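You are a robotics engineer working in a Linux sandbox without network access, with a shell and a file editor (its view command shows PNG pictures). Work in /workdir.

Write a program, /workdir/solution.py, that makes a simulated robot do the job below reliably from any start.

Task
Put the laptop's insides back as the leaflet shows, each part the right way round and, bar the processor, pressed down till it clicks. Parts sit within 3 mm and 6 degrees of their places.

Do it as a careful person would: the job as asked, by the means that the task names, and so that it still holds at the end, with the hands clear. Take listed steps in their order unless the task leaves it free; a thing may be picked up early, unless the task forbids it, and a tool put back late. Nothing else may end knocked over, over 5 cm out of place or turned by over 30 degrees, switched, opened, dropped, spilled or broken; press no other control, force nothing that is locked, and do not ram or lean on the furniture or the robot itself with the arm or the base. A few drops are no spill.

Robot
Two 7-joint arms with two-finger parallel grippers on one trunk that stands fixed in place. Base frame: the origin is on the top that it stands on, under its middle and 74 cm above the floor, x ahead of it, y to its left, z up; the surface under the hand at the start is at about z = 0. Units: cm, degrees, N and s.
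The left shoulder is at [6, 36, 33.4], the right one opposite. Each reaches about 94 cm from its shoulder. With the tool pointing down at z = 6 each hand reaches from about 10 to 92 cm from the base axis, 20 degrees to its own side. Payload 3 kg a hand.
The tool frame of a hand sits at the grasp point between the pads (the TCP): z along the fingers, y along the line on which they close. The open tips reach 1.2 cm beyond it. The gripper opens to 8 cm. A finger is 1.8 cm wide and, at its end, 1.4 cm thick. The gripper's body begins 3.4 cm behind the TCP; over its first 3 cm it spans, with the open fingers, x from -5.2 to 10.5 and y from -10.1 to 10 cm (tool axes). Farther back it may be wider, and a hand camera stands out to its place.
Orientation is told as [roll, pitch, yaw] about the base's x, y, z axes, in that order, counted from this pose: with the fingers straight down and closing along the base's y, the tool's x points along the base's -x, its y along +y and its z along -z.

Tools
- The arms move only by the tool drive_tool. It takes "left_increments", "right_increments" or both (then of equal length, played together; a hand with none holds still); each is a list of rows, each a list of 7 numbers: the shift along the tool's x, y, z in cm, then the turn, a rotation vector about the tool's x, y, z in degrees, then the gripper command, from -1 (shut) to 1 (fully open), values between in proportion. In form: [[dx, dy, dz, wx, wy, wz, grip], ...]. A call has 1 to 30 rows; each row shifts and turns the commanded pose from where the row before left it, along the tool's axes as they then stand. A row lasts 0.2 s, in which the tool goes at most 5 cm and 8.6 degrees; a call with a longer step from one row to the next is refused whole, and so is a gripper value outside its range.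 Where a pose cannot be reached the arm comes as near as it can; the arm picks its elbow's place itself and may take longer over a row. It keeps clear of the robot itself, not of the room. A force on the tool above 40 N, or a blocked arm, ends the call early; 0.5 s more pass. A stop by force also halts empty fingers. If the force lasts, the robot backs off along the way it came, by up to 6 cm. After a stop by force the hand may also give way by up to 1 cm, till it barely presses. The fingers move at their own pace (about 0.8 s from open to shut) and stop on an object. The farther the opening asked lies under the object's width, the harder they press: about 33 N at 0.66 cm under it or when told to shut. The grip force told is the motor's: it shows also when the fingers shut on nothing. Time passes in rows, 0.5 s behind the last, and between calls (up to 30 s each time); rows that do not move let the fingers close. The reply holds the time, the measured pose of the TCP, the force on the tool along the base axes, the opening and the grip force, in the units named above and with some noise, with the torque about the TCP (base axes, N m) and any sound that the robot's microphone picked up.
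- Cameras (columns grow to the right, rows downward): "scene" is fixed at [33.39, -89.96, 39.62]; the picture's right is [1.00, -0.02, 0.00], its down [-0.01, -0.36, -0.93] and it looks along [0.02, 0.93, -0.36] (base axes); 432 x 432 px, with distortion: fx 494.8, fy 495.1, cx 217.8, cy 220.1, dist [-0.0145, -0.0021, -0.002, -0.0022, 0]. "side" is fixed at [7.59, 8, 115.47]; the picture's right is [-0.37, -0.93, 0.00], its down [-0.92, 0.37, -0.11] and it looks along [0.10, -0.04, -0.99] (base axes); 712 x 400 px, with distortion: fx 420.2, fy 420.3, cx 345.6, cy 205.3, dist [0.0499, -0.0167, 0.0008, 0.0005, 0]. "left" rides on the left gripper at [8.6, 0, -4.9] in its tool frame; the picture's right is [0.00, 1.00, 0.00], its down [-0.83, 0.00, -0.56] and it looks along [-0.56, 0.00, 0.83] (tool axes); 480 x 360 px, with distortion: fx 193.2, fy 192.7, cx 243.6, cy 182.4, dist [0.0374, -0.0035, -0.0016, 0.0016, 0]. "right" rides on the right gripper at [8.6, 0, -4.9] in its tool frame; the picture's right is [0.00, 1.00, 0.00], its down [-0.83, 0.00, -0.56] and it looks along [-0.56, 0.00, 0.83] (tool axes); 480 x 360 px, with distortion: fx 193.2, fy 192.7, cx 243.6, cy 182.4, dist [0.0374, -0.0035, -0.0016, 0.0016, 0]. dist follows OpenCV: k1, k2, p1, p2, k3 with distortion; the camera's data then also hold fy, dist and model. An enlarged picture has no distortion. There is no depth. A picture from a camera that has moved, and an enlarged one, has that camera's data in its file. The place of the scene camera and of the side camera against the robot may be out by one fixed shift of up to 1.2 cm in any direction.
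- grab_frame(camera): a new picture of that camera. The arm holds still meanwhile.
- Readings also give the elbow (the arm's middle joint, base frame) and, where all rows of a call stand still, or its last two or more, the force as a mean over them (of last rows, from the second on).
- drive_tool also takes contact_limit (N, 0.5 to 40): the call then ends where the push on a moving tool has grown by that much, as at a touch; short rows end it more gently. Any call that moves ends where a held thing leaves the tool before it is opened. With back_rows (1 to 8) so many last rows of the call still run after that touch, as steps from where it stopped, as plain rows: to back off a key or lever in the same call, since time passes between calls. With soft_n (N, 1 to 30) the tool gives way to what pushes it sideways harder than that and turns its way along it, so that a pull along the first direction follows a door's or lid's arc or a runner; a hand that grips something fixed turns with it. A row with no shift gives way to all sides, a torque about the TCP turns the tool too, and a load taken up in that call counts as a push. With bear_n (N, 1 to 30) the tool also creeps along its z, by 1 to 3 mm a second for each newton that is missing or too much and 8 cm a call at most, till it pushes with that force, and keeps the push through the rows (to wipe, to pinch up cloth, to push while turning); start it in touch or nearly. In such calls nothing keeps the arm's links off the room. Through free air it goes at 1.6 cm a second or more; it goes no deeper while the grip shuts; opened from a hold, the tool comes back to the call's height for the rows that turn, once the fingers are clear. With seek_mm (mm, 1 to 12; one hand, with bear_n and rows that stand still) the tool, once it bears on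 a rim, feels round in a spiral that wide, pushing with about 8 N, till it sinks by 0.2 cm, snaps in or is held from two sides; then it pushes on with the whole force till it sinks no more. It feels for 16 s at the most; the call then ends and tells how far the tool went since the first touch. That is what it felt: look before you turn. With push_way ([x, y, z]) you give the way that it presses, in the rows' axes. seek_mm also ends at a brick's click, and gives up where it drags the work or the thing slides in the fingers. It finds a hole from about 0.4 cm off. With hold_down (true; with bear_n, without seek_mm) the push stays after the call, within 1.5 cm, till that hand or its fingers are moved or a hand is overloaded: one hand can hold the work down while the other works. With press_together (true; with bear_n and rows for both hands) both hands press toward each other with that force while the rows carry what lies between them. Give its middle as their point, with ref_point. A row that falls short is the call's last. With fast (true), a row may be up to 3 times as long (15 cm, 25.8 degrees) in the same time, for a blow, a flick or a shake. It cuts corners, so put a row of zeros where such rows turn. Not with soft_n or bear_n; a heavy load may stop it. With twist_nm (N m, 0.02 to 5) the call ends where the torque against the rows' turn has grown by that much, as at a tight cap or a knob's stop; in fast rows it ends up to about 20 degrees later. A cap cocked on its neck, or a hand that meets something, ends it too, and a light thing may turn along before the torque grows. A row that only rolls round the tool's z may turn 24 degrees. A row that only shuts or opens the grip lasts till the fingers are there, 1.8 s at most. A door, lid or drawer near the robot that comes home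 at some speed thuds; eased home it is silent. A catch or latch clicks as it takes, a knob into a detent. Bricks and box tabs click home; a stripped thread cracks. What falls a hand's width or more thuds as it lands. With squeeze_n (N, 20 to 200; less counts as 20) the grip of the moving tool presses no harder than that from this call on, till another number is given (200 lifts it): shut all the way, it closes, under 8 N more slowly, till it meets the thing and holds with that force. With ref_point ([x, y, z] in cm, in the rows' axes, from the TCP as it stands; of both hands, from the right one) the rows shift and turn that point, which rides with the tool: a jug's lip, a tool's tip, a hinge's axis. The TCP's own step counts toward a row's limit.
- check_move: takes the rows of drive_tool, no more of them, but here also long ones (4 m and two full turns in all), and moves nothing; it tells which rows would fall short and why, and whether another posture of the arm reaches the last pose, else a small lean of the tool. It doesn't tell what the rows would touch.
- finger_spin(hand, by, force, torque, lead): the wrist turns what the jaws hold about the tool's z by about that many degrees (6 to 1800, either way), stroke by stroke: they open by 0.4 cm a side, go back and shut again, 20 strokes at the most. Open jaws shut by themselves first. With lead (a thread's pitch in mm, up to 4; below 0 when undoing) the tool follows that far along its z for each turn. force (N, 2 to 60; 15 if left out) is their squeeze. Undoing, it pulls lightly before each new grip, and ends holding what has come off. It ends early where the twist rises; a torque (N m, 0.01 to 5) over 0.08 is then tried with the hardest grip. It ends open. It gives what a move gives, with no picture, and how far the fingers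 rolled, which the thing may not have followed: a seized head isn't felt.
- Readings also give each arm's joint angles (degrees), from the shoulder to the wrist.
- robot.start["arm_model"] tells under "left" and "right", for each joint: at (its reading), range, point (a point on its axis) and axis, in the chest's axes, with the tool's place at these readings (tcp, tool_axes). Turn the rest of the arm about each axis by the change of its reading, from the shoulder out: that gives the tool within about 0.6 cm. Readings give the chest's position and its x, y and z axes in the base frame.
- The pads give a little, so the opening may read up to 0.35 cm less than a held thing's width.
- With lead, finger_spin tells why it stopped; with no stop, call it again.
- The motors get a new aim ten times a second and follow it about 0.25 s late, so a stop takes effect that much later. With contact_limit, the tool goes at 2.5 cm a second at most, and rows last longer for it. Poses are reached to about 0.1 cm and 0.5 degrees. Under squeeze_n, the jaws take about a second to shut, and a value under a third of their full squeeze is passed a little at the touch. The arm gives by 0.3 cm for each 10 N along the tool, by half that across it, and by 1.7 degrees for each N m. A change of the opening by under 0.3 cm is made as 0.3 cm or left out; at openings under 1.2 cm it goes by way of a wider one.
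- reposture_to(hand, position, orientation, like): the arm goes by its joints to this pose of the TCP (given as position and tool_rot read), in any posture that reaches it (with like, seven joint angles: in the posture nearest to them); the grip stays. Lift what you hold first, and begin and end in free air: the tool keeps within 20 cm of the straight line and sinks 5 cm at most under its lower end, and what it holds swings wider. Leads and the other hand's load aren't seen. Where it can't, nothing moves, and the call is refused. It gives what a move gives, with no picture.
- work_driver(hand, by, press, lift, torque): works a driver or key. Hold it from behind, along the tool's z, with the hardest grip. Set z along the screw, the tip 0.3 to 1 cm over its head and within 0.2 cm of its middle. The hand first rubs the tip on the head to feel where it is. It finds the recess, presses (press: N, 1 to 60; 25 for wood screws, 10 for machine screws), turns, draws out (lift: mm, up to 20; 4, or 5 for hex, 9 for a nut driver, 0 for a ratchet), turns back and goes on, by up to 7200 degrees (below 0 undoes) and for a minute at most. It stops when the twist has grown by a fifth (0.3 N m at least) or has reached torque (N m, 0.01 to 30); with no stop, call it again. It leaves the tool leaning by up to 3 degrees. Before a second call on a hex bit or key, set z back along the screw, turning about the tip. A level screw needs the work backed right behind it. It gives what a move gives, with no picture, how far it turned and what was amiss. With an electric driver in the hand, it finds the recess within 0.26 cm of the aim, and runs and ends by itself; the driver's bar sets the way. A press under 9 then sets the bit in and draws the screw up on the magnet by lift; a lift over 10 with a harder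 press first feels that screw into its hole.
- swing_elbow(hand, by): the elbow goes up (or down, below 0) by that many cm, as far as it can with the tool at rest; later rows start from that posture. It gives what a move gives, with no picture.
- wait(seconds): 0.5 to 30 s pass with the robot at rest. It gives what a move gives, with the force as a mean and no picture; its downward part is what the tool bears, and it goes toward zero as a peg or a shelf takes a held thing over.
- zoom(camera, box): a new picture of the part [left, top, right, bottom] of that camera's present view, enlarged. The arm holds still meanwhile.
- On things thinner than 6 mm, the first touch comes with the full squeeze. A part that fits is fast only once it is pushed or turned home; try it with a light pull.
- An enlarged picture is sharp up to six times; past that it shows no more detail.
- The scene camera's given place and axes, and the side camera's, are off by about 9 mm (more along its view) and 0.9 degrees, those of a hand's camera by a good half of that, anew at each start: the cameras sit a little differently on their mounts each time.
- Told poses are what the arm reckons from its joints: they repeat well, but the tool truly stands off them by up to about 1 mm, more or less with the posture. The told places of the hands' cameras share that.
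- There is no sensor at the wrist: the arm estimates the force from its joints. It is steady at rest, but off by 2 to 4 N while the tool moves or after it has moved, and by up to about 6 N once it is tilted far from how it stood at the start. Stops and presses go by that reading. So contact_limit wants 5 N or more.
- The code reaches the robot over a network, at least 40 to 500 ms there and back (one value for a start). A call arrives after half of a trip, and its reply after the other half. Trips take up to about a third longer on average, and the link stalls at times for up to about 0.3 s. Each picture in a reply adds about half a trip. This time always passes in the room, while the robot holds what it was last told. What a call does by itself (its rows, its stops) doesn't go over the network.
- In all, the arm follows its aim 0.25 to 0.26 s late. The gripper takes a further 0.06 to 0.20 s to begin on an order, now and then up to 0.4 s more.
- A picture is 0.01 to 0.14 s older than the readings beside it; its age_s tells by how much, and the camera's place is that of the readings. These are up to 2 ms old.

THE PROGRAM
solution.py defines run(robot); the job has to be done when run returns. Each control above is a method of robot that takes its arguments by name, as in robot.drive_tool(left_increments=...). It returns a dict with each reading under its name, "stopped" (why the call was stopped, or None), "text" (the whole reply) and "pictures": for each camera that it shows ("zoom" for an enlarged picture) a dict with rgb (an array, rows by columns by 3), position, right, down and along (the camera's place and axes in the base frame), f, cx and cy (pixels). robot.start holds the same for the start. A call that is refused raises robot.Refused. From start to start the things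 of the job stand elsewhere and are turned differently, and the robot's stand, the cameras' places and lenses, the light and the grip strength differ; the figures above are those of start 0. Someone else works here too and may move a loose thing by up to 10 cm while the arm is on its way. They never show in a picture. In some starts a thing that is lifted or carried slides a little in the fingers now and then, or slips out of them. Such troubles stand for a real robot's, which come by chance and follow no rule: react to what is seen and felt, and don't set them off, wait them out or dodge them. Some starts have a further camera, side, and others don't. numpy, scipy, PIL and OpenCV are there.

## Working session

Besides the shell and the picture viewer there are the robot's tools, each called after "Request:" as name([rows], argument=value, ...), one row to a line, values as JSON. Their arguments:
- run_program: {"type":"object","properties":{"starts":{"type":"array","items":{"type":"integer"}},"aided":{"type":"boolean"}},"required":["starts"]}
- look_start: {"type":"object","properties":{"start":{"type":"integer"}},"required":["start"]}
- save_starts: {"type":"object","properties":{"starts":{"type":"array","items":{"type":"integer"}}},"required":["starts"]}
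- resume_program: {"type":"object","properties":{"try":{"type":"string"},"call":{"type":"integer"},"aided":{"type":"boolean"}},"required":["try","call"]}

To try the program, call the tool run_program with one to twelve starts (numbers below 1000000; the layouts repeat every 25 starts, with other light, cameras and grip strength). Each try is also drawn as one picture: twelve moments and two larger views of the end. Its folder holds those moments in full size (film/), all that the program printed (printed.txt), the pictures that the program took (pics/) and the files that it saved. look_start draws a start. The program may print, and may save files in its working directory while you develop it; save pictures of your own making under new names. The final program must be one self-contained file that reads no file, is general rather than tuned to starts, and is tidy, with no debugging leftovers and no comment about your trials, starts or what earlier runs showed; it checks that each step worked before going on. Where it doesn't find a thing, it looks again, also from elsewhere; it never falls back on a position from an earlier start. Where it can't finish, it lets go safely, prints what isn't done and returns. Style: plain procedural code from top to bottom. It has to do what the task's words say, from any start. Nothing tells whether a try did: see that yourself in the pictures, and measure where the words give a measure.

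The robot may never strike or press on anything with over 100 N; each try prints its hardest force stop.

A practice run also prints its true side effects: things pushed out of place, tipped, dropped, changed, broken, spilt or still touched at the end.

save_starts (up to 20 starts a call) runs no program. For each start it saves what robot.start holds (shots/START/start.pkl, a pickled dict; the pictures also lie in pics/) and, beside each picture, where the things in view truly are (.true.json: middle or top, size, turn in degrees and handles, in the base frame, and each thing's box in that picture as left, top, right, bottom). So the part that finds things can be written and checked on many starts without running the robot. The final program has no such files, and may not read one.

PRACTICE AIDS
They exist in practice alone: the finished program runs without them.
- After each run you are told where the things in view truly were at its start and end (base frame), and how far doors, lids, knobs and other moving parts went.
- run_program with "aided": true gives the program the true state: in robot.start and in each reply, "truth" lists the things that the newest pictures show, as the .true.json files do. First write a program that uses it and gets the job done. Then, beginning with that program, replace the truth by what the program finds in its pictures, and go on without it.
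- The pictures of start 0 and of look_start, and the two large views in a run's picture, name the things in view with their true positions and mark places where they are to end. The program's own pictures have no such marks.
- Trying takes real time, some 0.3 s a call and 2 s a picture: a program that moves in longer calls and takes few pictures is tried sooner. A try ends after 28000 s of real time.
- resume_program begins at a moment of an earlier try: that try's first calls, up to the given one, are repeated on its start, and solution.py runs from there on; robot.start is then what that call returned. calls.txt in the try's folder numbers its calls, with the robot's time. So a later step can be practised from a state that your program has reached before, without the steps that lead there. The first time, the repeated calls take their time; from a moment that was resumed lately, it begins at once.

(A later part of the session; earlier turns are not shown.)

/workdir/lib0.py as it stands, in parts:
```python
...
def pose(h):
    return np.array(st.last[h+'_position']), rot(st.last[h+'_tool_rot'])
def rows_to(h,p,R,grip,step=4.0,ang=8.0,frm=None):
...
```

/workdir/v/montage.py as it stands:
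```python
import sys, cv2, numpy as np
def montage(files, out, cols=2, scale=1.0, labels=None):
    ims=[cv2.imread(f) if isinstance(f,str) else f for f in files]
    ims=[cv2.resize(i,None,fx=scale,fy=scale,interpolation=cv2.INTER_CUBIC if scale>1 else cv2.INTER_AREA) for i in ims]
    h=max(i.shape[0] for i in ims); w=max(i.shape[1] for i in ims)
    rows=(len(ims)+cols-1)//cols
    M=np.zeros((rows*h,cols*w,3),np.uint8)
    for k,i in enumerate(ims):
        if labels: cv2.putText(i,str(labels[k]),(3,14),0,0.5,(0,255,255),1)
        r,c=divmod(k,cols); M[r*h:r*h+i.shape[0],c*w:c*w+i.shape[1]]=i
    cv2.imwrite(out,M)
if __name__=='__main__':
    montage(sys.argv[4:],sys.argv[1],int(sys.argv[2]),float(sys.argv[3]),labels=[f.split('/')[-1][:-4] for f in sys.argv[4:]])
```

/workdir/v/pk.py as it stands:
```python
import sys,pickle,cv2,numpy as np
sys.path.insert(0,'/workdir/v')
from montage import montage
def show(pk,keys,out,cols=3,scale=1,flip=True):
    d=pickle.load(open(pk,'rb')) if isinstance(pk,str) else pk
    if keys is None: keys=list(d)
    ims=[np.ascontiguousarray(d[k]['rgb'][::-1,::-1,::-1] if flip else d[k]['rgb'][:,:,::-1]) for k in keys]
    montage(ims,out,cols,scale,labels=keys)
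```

View /workdir/pics/m1.png

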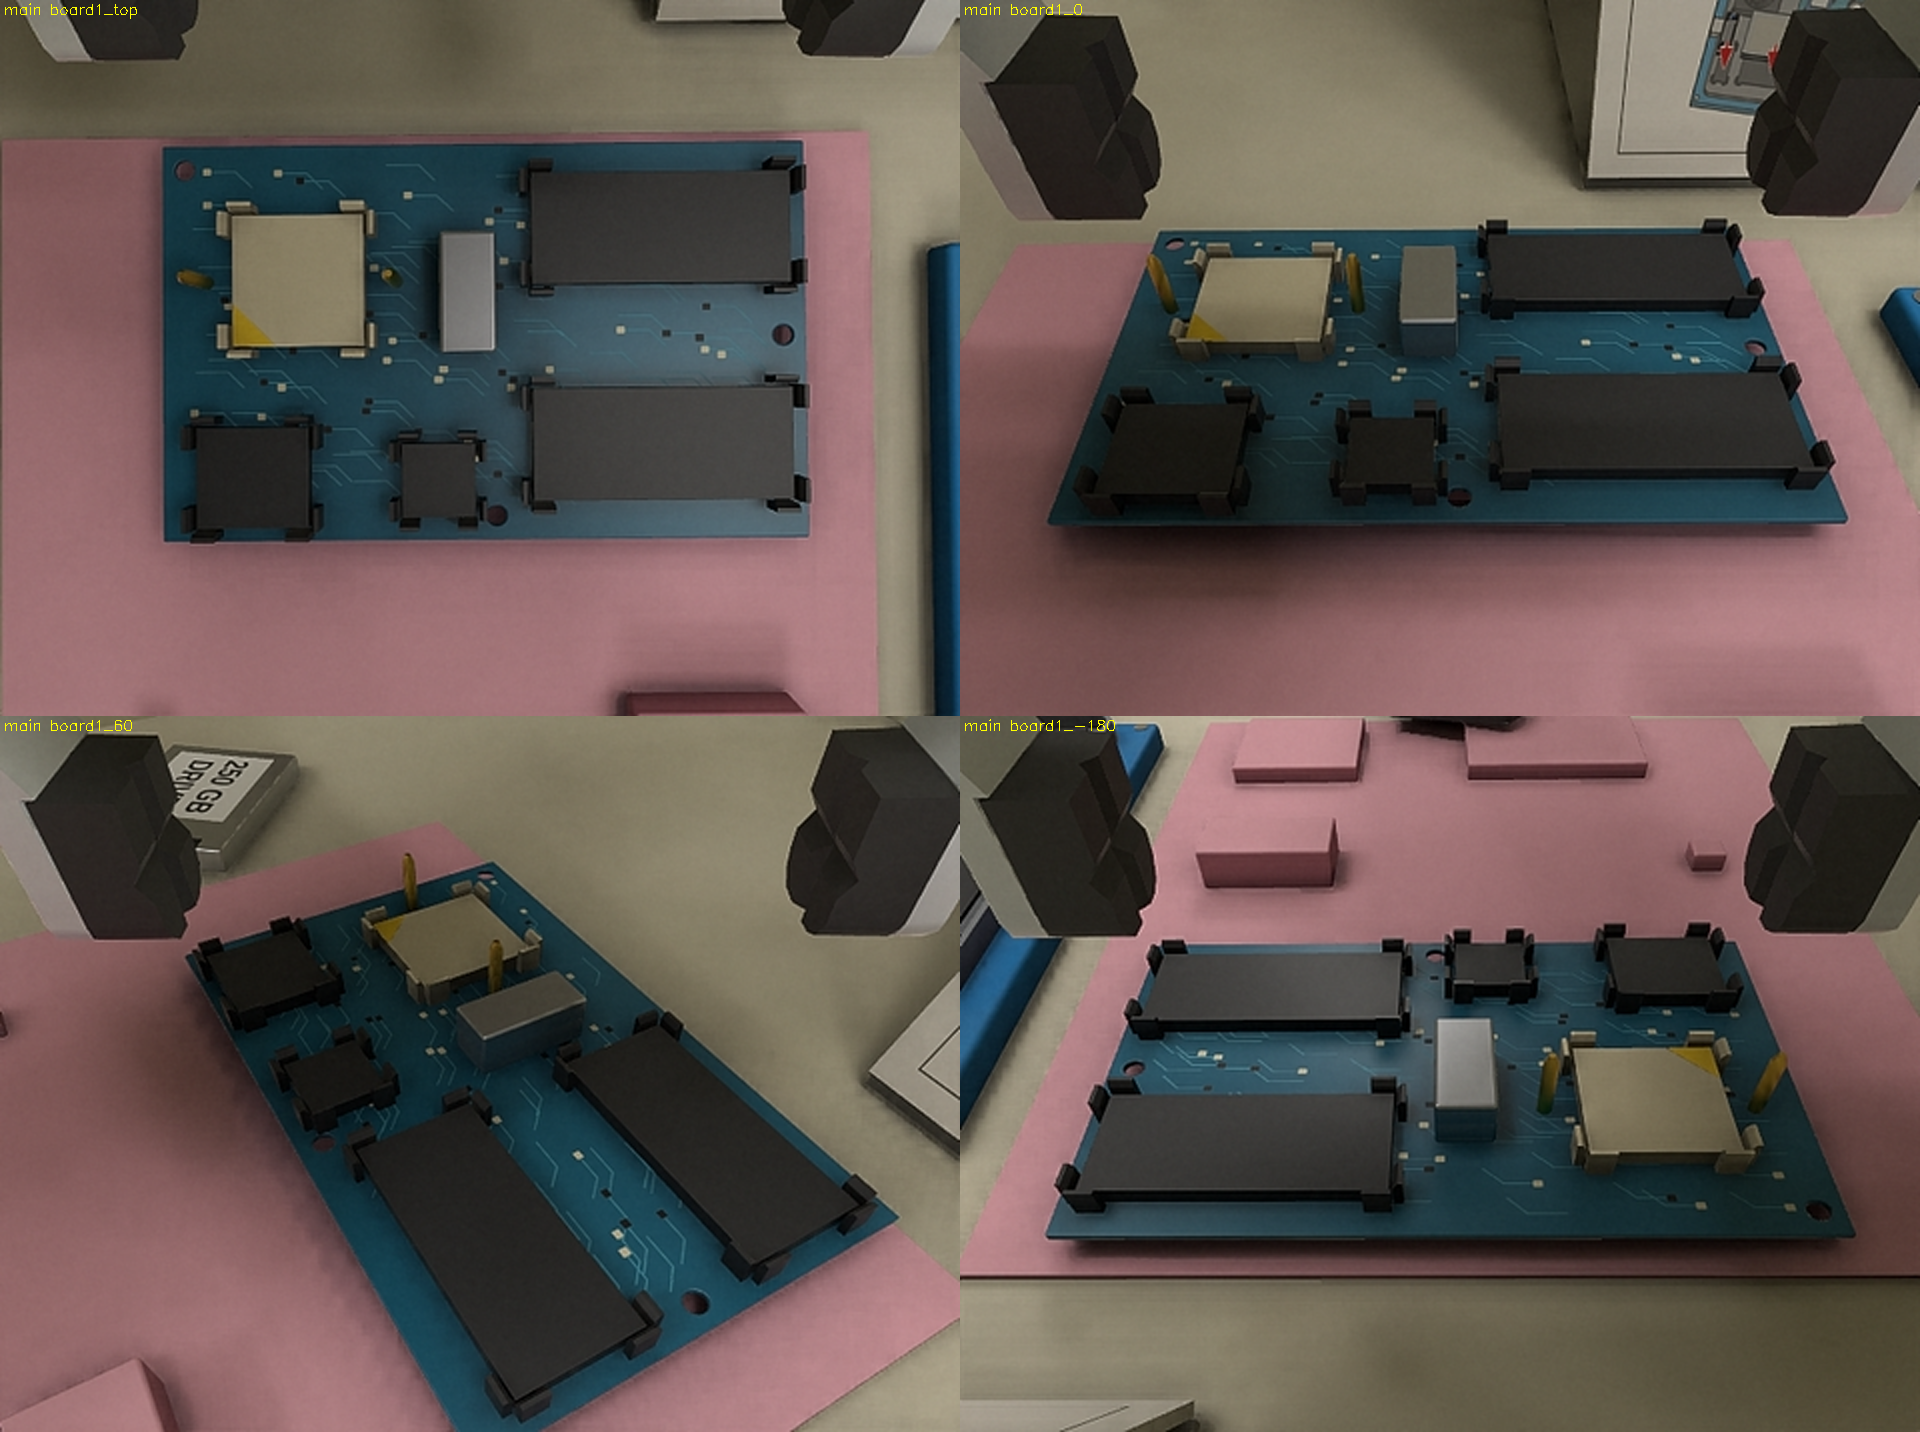

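```bash
mkdir -p /workdir/src; cd /workdir; cat > v/ortho.py <<'E'
import numpy as np, cv2
def camT(p):
    if 'T' in p: return p['T']
    T=np.eye(4); T[:3,:3]=np.c_[p['right'],p['down'],p['along']]; T[:3,3]=p['position']; return T
def ortho(p,F,x0,x1,y0,y1,z,s,T=None,grid=1.0,lab=True):
    """F: model->base; plane z in model frame; s px/cm"""
    T=camT(p) if T is None else T
    xs=x0+(np.arange(int((x1-x0)*s))+.5)/s; ys=y1-(np.arange(int((y1-y0)*s))+.5)/s
    X,Y=np.meshgrid(xs,ys); P=np.stack([X,Y,X*0+z,X*0+1],-1)@(np.linalg.inv(T)@F).T
    u=(p['cx']+p['f']*P[...,0]/P[...,2]).astype('f4'); v=(p['cy']+p['f']*P[...,1]/P[...,2]).astype('f4')
    im=cv2.remap(np.ascontiguousarray(p['rgb'][:,:,::-1]),u,v,cv2.INTER_CUBIC)
    ok=(u>=0)&(u<p['rgb'].shape[1]-1)&(v>=0)&(v<p['rgb'].shape[0]-1)
    if grid: im=addgrid(im,x0,x1,y0,y1,s,grid,lab)
    return im,ok
def addgrid(im,x0,x1,y0,y1,s,grid,lab=True):
    im=im.copy()
    for x in np.arange(np.ceil(x0/grid)*grid,x1,grid):
        for y in np.arange(np.ceil(y0/grid)*grid,y1,grid):
            cv2.drawMarker(im,(int((x-x0)*s),int((y1-y)*s)),(0,255,255),cv2.MARKER_CROSS,5,1)
        if lab: cv2.putText(im,'%g'%round(x,1),(int((x-x0)*s)-8,im.shape[0]-3),0,0.4,(0,255,0),1)
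    for y in np.arange(np.ceil(y0/grid)*grid,y1,grid):
        if lab: cv2.putText(im,'%g'%round(y,1),(1,int((y1-y)*s)+4),0,0.4,(0,255,0),1)
    return im
def frame(x,y,z,yaw):
    a=np.radians(yaw); F=np.eye(4); F[:2,:2]=[[np.cos(a),-np.sin(a)],[np.sin(a),np.cos(a)]]; F[:3,3]=x,y,z; return F
E
python3 - <<'E'
import sys; sys.path.insert(0,'v')
from ortho import *
import pickle
d=pickle.load(open('runs/005_start9/ex1.pkl','rb'))
F=frame(36.3,2.3,0,-90)
acc=None
for k in ['case']+[k for k in d if k.startswith('case4') or k.startswith('case3')]:
    im,ok=ortho(d[k],F,-18,18,-13.5,13.5,1.2,50,grid=0)
    if acc is None: acc=im
    else: acc[ok]=im[ok]
cv2.imwrite('pics/m1.png',addgrid(acc,-18,18,-13.5,13.5,50,1))
E
```

```text
(no output)
```

View /workdir/pics/m1.png

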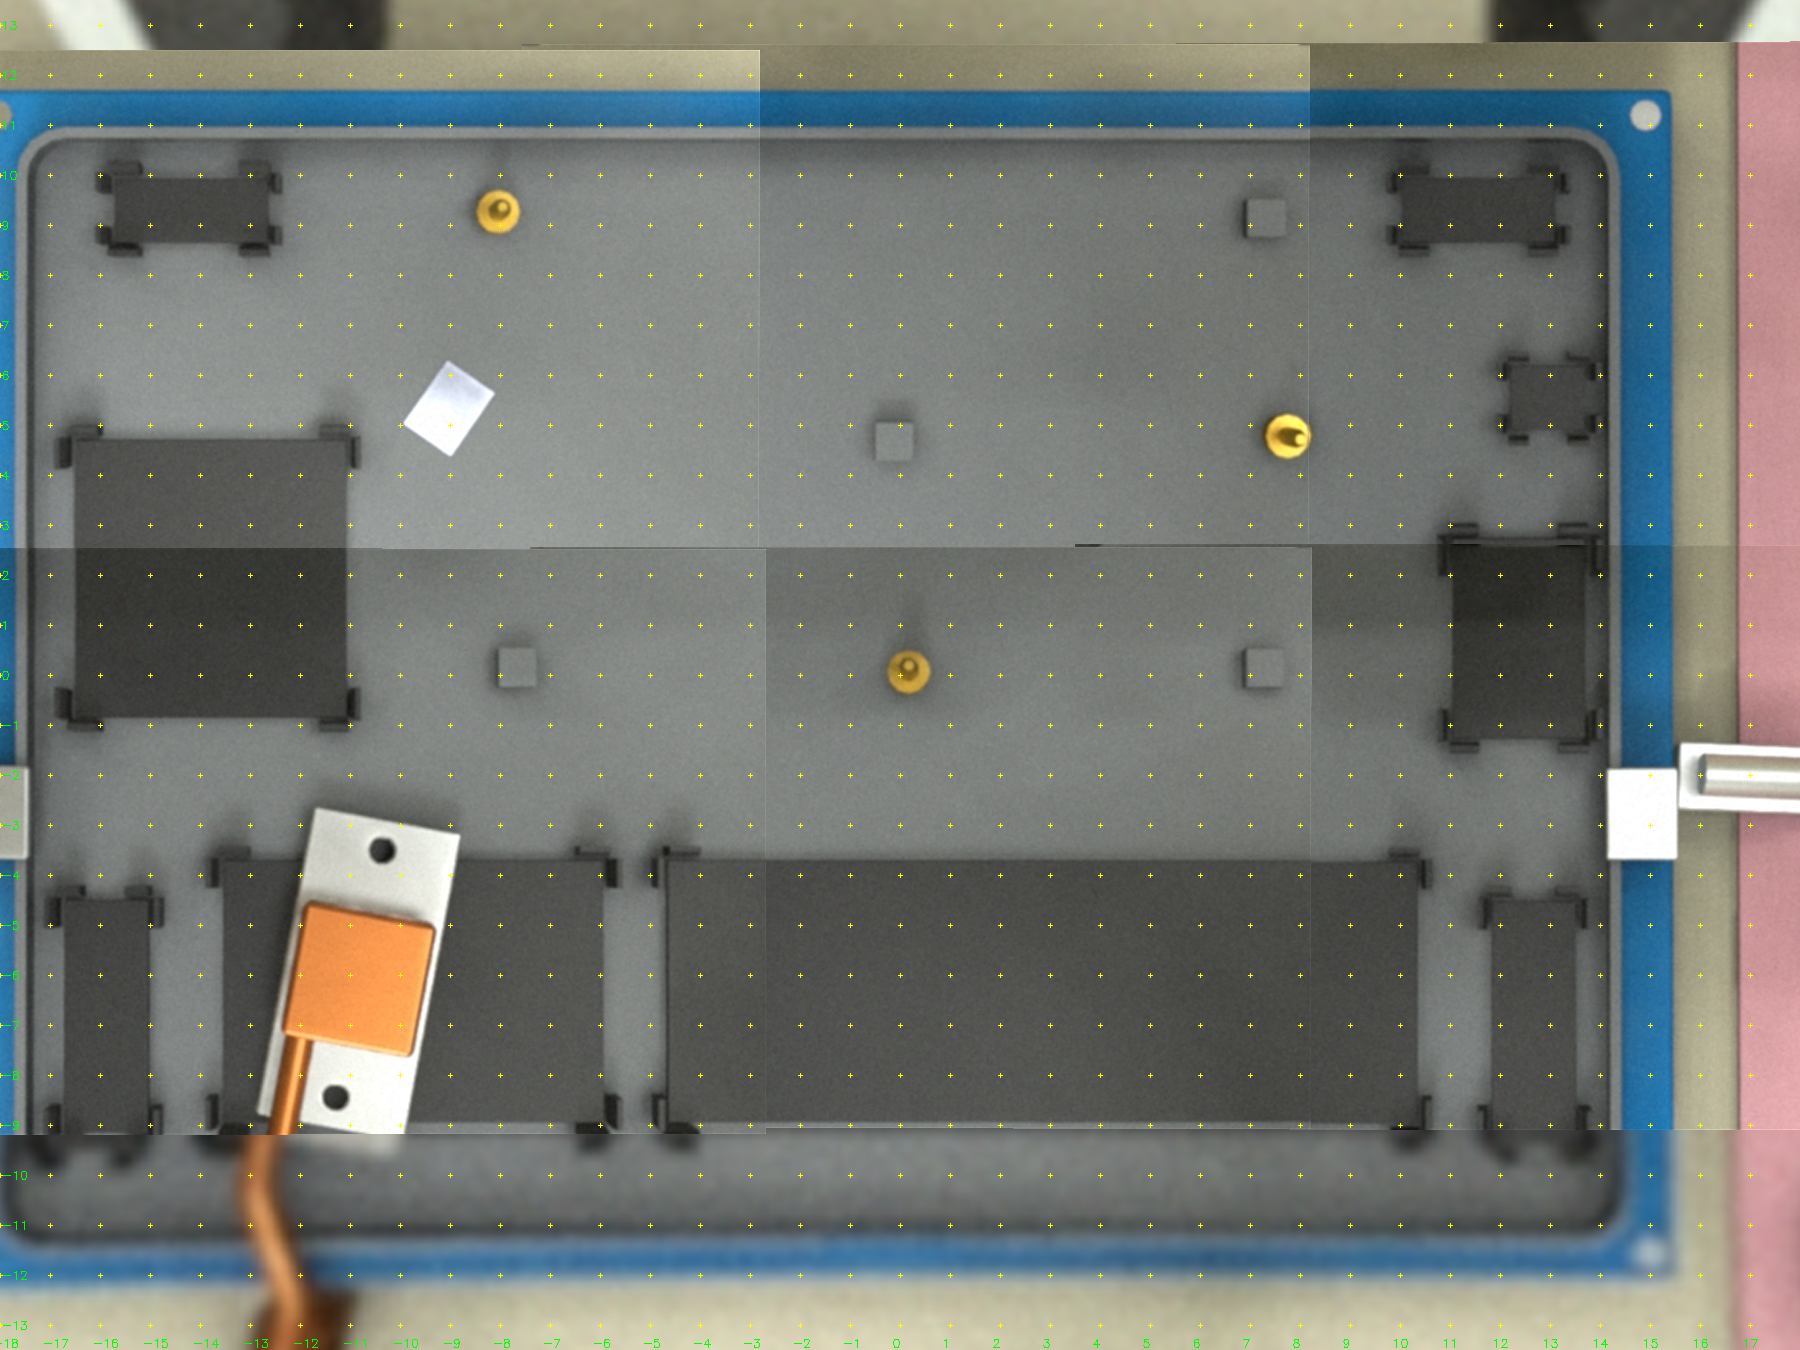

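```bash
cd /workdir; cat > src/a_geom.py <<'E'
"""Puts a laptop's insides back into its case, in the order of the leaflet.

Lengths are in cm. A pose is a 4 x 4 matrix. In the frame of the case and of each
seated part, x points to the right, y away from the robot and z up.
"""
from types import SimpleNamespace as Record

import cv2
import numpy as np
from scipy.ndimage import maximum_filter1d
from scipy.spatial import ConvexHull
from scipy.spatial.transform import Rotation

RANDOM = np.random.default_rng(0)
UP = np.array([0.0, 0.0, 1.0])


# ---------------------------------------------------------------- geometry

def unit(v):
    return v / np.maximum(np.linalg.norm(v, axis=-1, keepdims=True), 1e-9)


def dot(a, b):
    return np.sum(a * b, axis=-1)


def shift(x=0.0, y=0.0, z=0.0):
    pose = np.eye(4)
    pose[:3, 3] = x, y, z
    return pose


def turn(x=0.0, y=0.0, z=0.0):
    """The pose turned by this rotation vector, in degrees."""
    pose = np.eye(4)
    pose[:3, :3] = Rotation.from_rotvec([x, y, z], degrees=True).as_matrix()
    return pose


def inverse(pose):
    return np.linalg.inv(pose)


def apply(pose, points):
    return np.asarray(points, float) @ pose[:3, :3].T + pose[:3, 3]


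def rotation_of(pose):
    return Rotation.from_matrix(pose[:3, :3]).as_rotvec(degrees=True)


def nudged(pose, step):
    """The pose shifted by step[:3] and turned about its own origin by step[3:], in base axes."""
    result = turn(*step[3:]) @ pose
    result[:3, 3] = pose[:3, 3] + step[:3]
    return result


def difference(pose, start):
    """The step that nudges start to pose."""
    return np.r_[pose[:3, 3] - start[:3, 3], rotation_of(pose @ inverse(start))]


def gap(pose, other):
    """Distance and angle between two poses."""
    step = difference(pose, other)
    return np.linalg.norm(step[:3]), np.linalg.norm(step[3:])


def tilt_of(pose):
    return np.degrees(np.arccos(np.clip(pose[2, 2], -1, 1)))


# ---------------------------------------------------------------- shapes

def box(x0, x1, y0, y1, z0, z1, colour):
    """A solid is its corners and its colour. One without colour only hides and blocks."""
    return np.array([(x, y, z) for x in (x0, x1) for y in (y0, y1) for z in (z0, z1)], float), colour


def slab(x, y, width, depth, z0, z1, colour):
    return box(x - width / 2, x + width / 2, y - depth / 2, y + depth / 2, z0, z1, colour)


def rod(start, end, radius, colour):
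    start, end = np.array(start, float), np.array(end, float)
    along = unit(end - start)
    across = unit(np.cross(along, [0.0, 1.0, 0.0] if abs(along[2]) > 0.9 else UP))
    angles = np.arange(16)[:, None] * np.pi / 8
    ring = radius * (np.cos(angles) * across + np.sin(angles) * np.cross(along, across))
    return np.r_[start + ring, end + ring], colour


def disc(x, y, radius, z0, z1, colour):
    return rod((x, y, z0), (x, y, z1), radius, colour)


def prism(outline, z0, z1, colour):
    return np.array([(x, y, z) for x, y in outline for z in (z0, z1)], float), colour


def shape(solids):
    """Faces and edges of a set of convex solids."""
    planes, owner, ends, sides = [], [], [], []
    for index, (corners, _) in enumerate(solids):
        hull = ConvexHull(corners)
        _, first, face = np.unique(np.round(hull.equations, 5), axis=0, return_index=True, return_inverse=True)
        face = face.ravel() + len(planes)
        planes += list(hull.equations[first])
        owner += [index] * len(first)
        for a, triangle in enumerate(hull.simplices):
            for k, b in enumerate(hull.neighbors[a]):
                if face[a] < face[b]:
                    ends.append(corners[np.delete(triangle, k)])
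                    sides.append((face[a], face[b]))
    owner = np.array(owner)
    corners = np.concatenate([corners for corners, _ in solids])
    colours = np.array([colour or (np.nan,) * 3 for _, colour in solids], float)
    return Record(solids=solids, planes=np.array(planes), owner=owner, ends=np.array(ends), sides=np.array(sides),
                  first=np.searchsorted(owner, np.arange(len(solids))), colours=colours[owner],
                  corners=corners, low=corners.min(0), high=corners.max(0))


def cast(body, origins, rays):
    """How far each ray goes till it meets the body, and which face it meets (-1 for none)."""
    rays = np.broadcast_to(rays, np.broadcast_shapes(np.shape(origins), np.shape(rays)))
    normals = body.planes[:, :3].T.astype(np.float32)
    slope = rays.astype(np.float32) @ normals
    slope[np.abs(slope) < 1e-7] = 1e-7
    crossing = -(np.float32(origins) @ normals + np.float32(body.planes[:, 3])) / slope
    entering = np.where(slope < 0, crossing, -np.inf)
    near = np.maximum.reduceat(entering, body.first, axis=1)
    far = np.minimum.reduceat(np.where(slope > 0, crossing, np.inf), body.first, axis=1)
    near[(near > far) | (far < 0)] = np.inf
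    face = np.where(body.owner == near.argmin(1)[:, None], entering, -np.inf).argmax(1)
    depth = near.min(1)
    return depth, np.where(np.isfinite(depth), face, -1)
E
python3 -c "
import sys; sys.path.insert(0,'v')
from pk import show
import pickle
d=pickle.load(open('runs/006_start9/ex1.pkl','rb'))
show(d,['cooling fan2_top','cooling fan2_0','cooling fan2_-90','hard drive3_top','hard drive3_0','hard drive3_-180','flat battery4_top','flat battery4_0','flat battery4_180','heat sink15_top','heat sink15_60','heat sink15_-90'],'pics/m1.png',3,1.3)
show(d,['speaker6_top','speaker6_0','speaker6_90','lid hinge7_top','lid hinge7_0','lid hinge7_90','power jack9_top','power jack9_0','power jack9_-90','port board10_top','port board10_0','port board10_90'],'pics/m2.png',3,1.3)
show(d,['memory stick12_top','memory stick12_0','memory stick12_90','radio card13_top','radio card13_0','radio card13_90','coin cell14_top','coin cell14_0','coin cell14_90'],'pics/m3.png',3,1.3)
"
```

```text
(no output)
```

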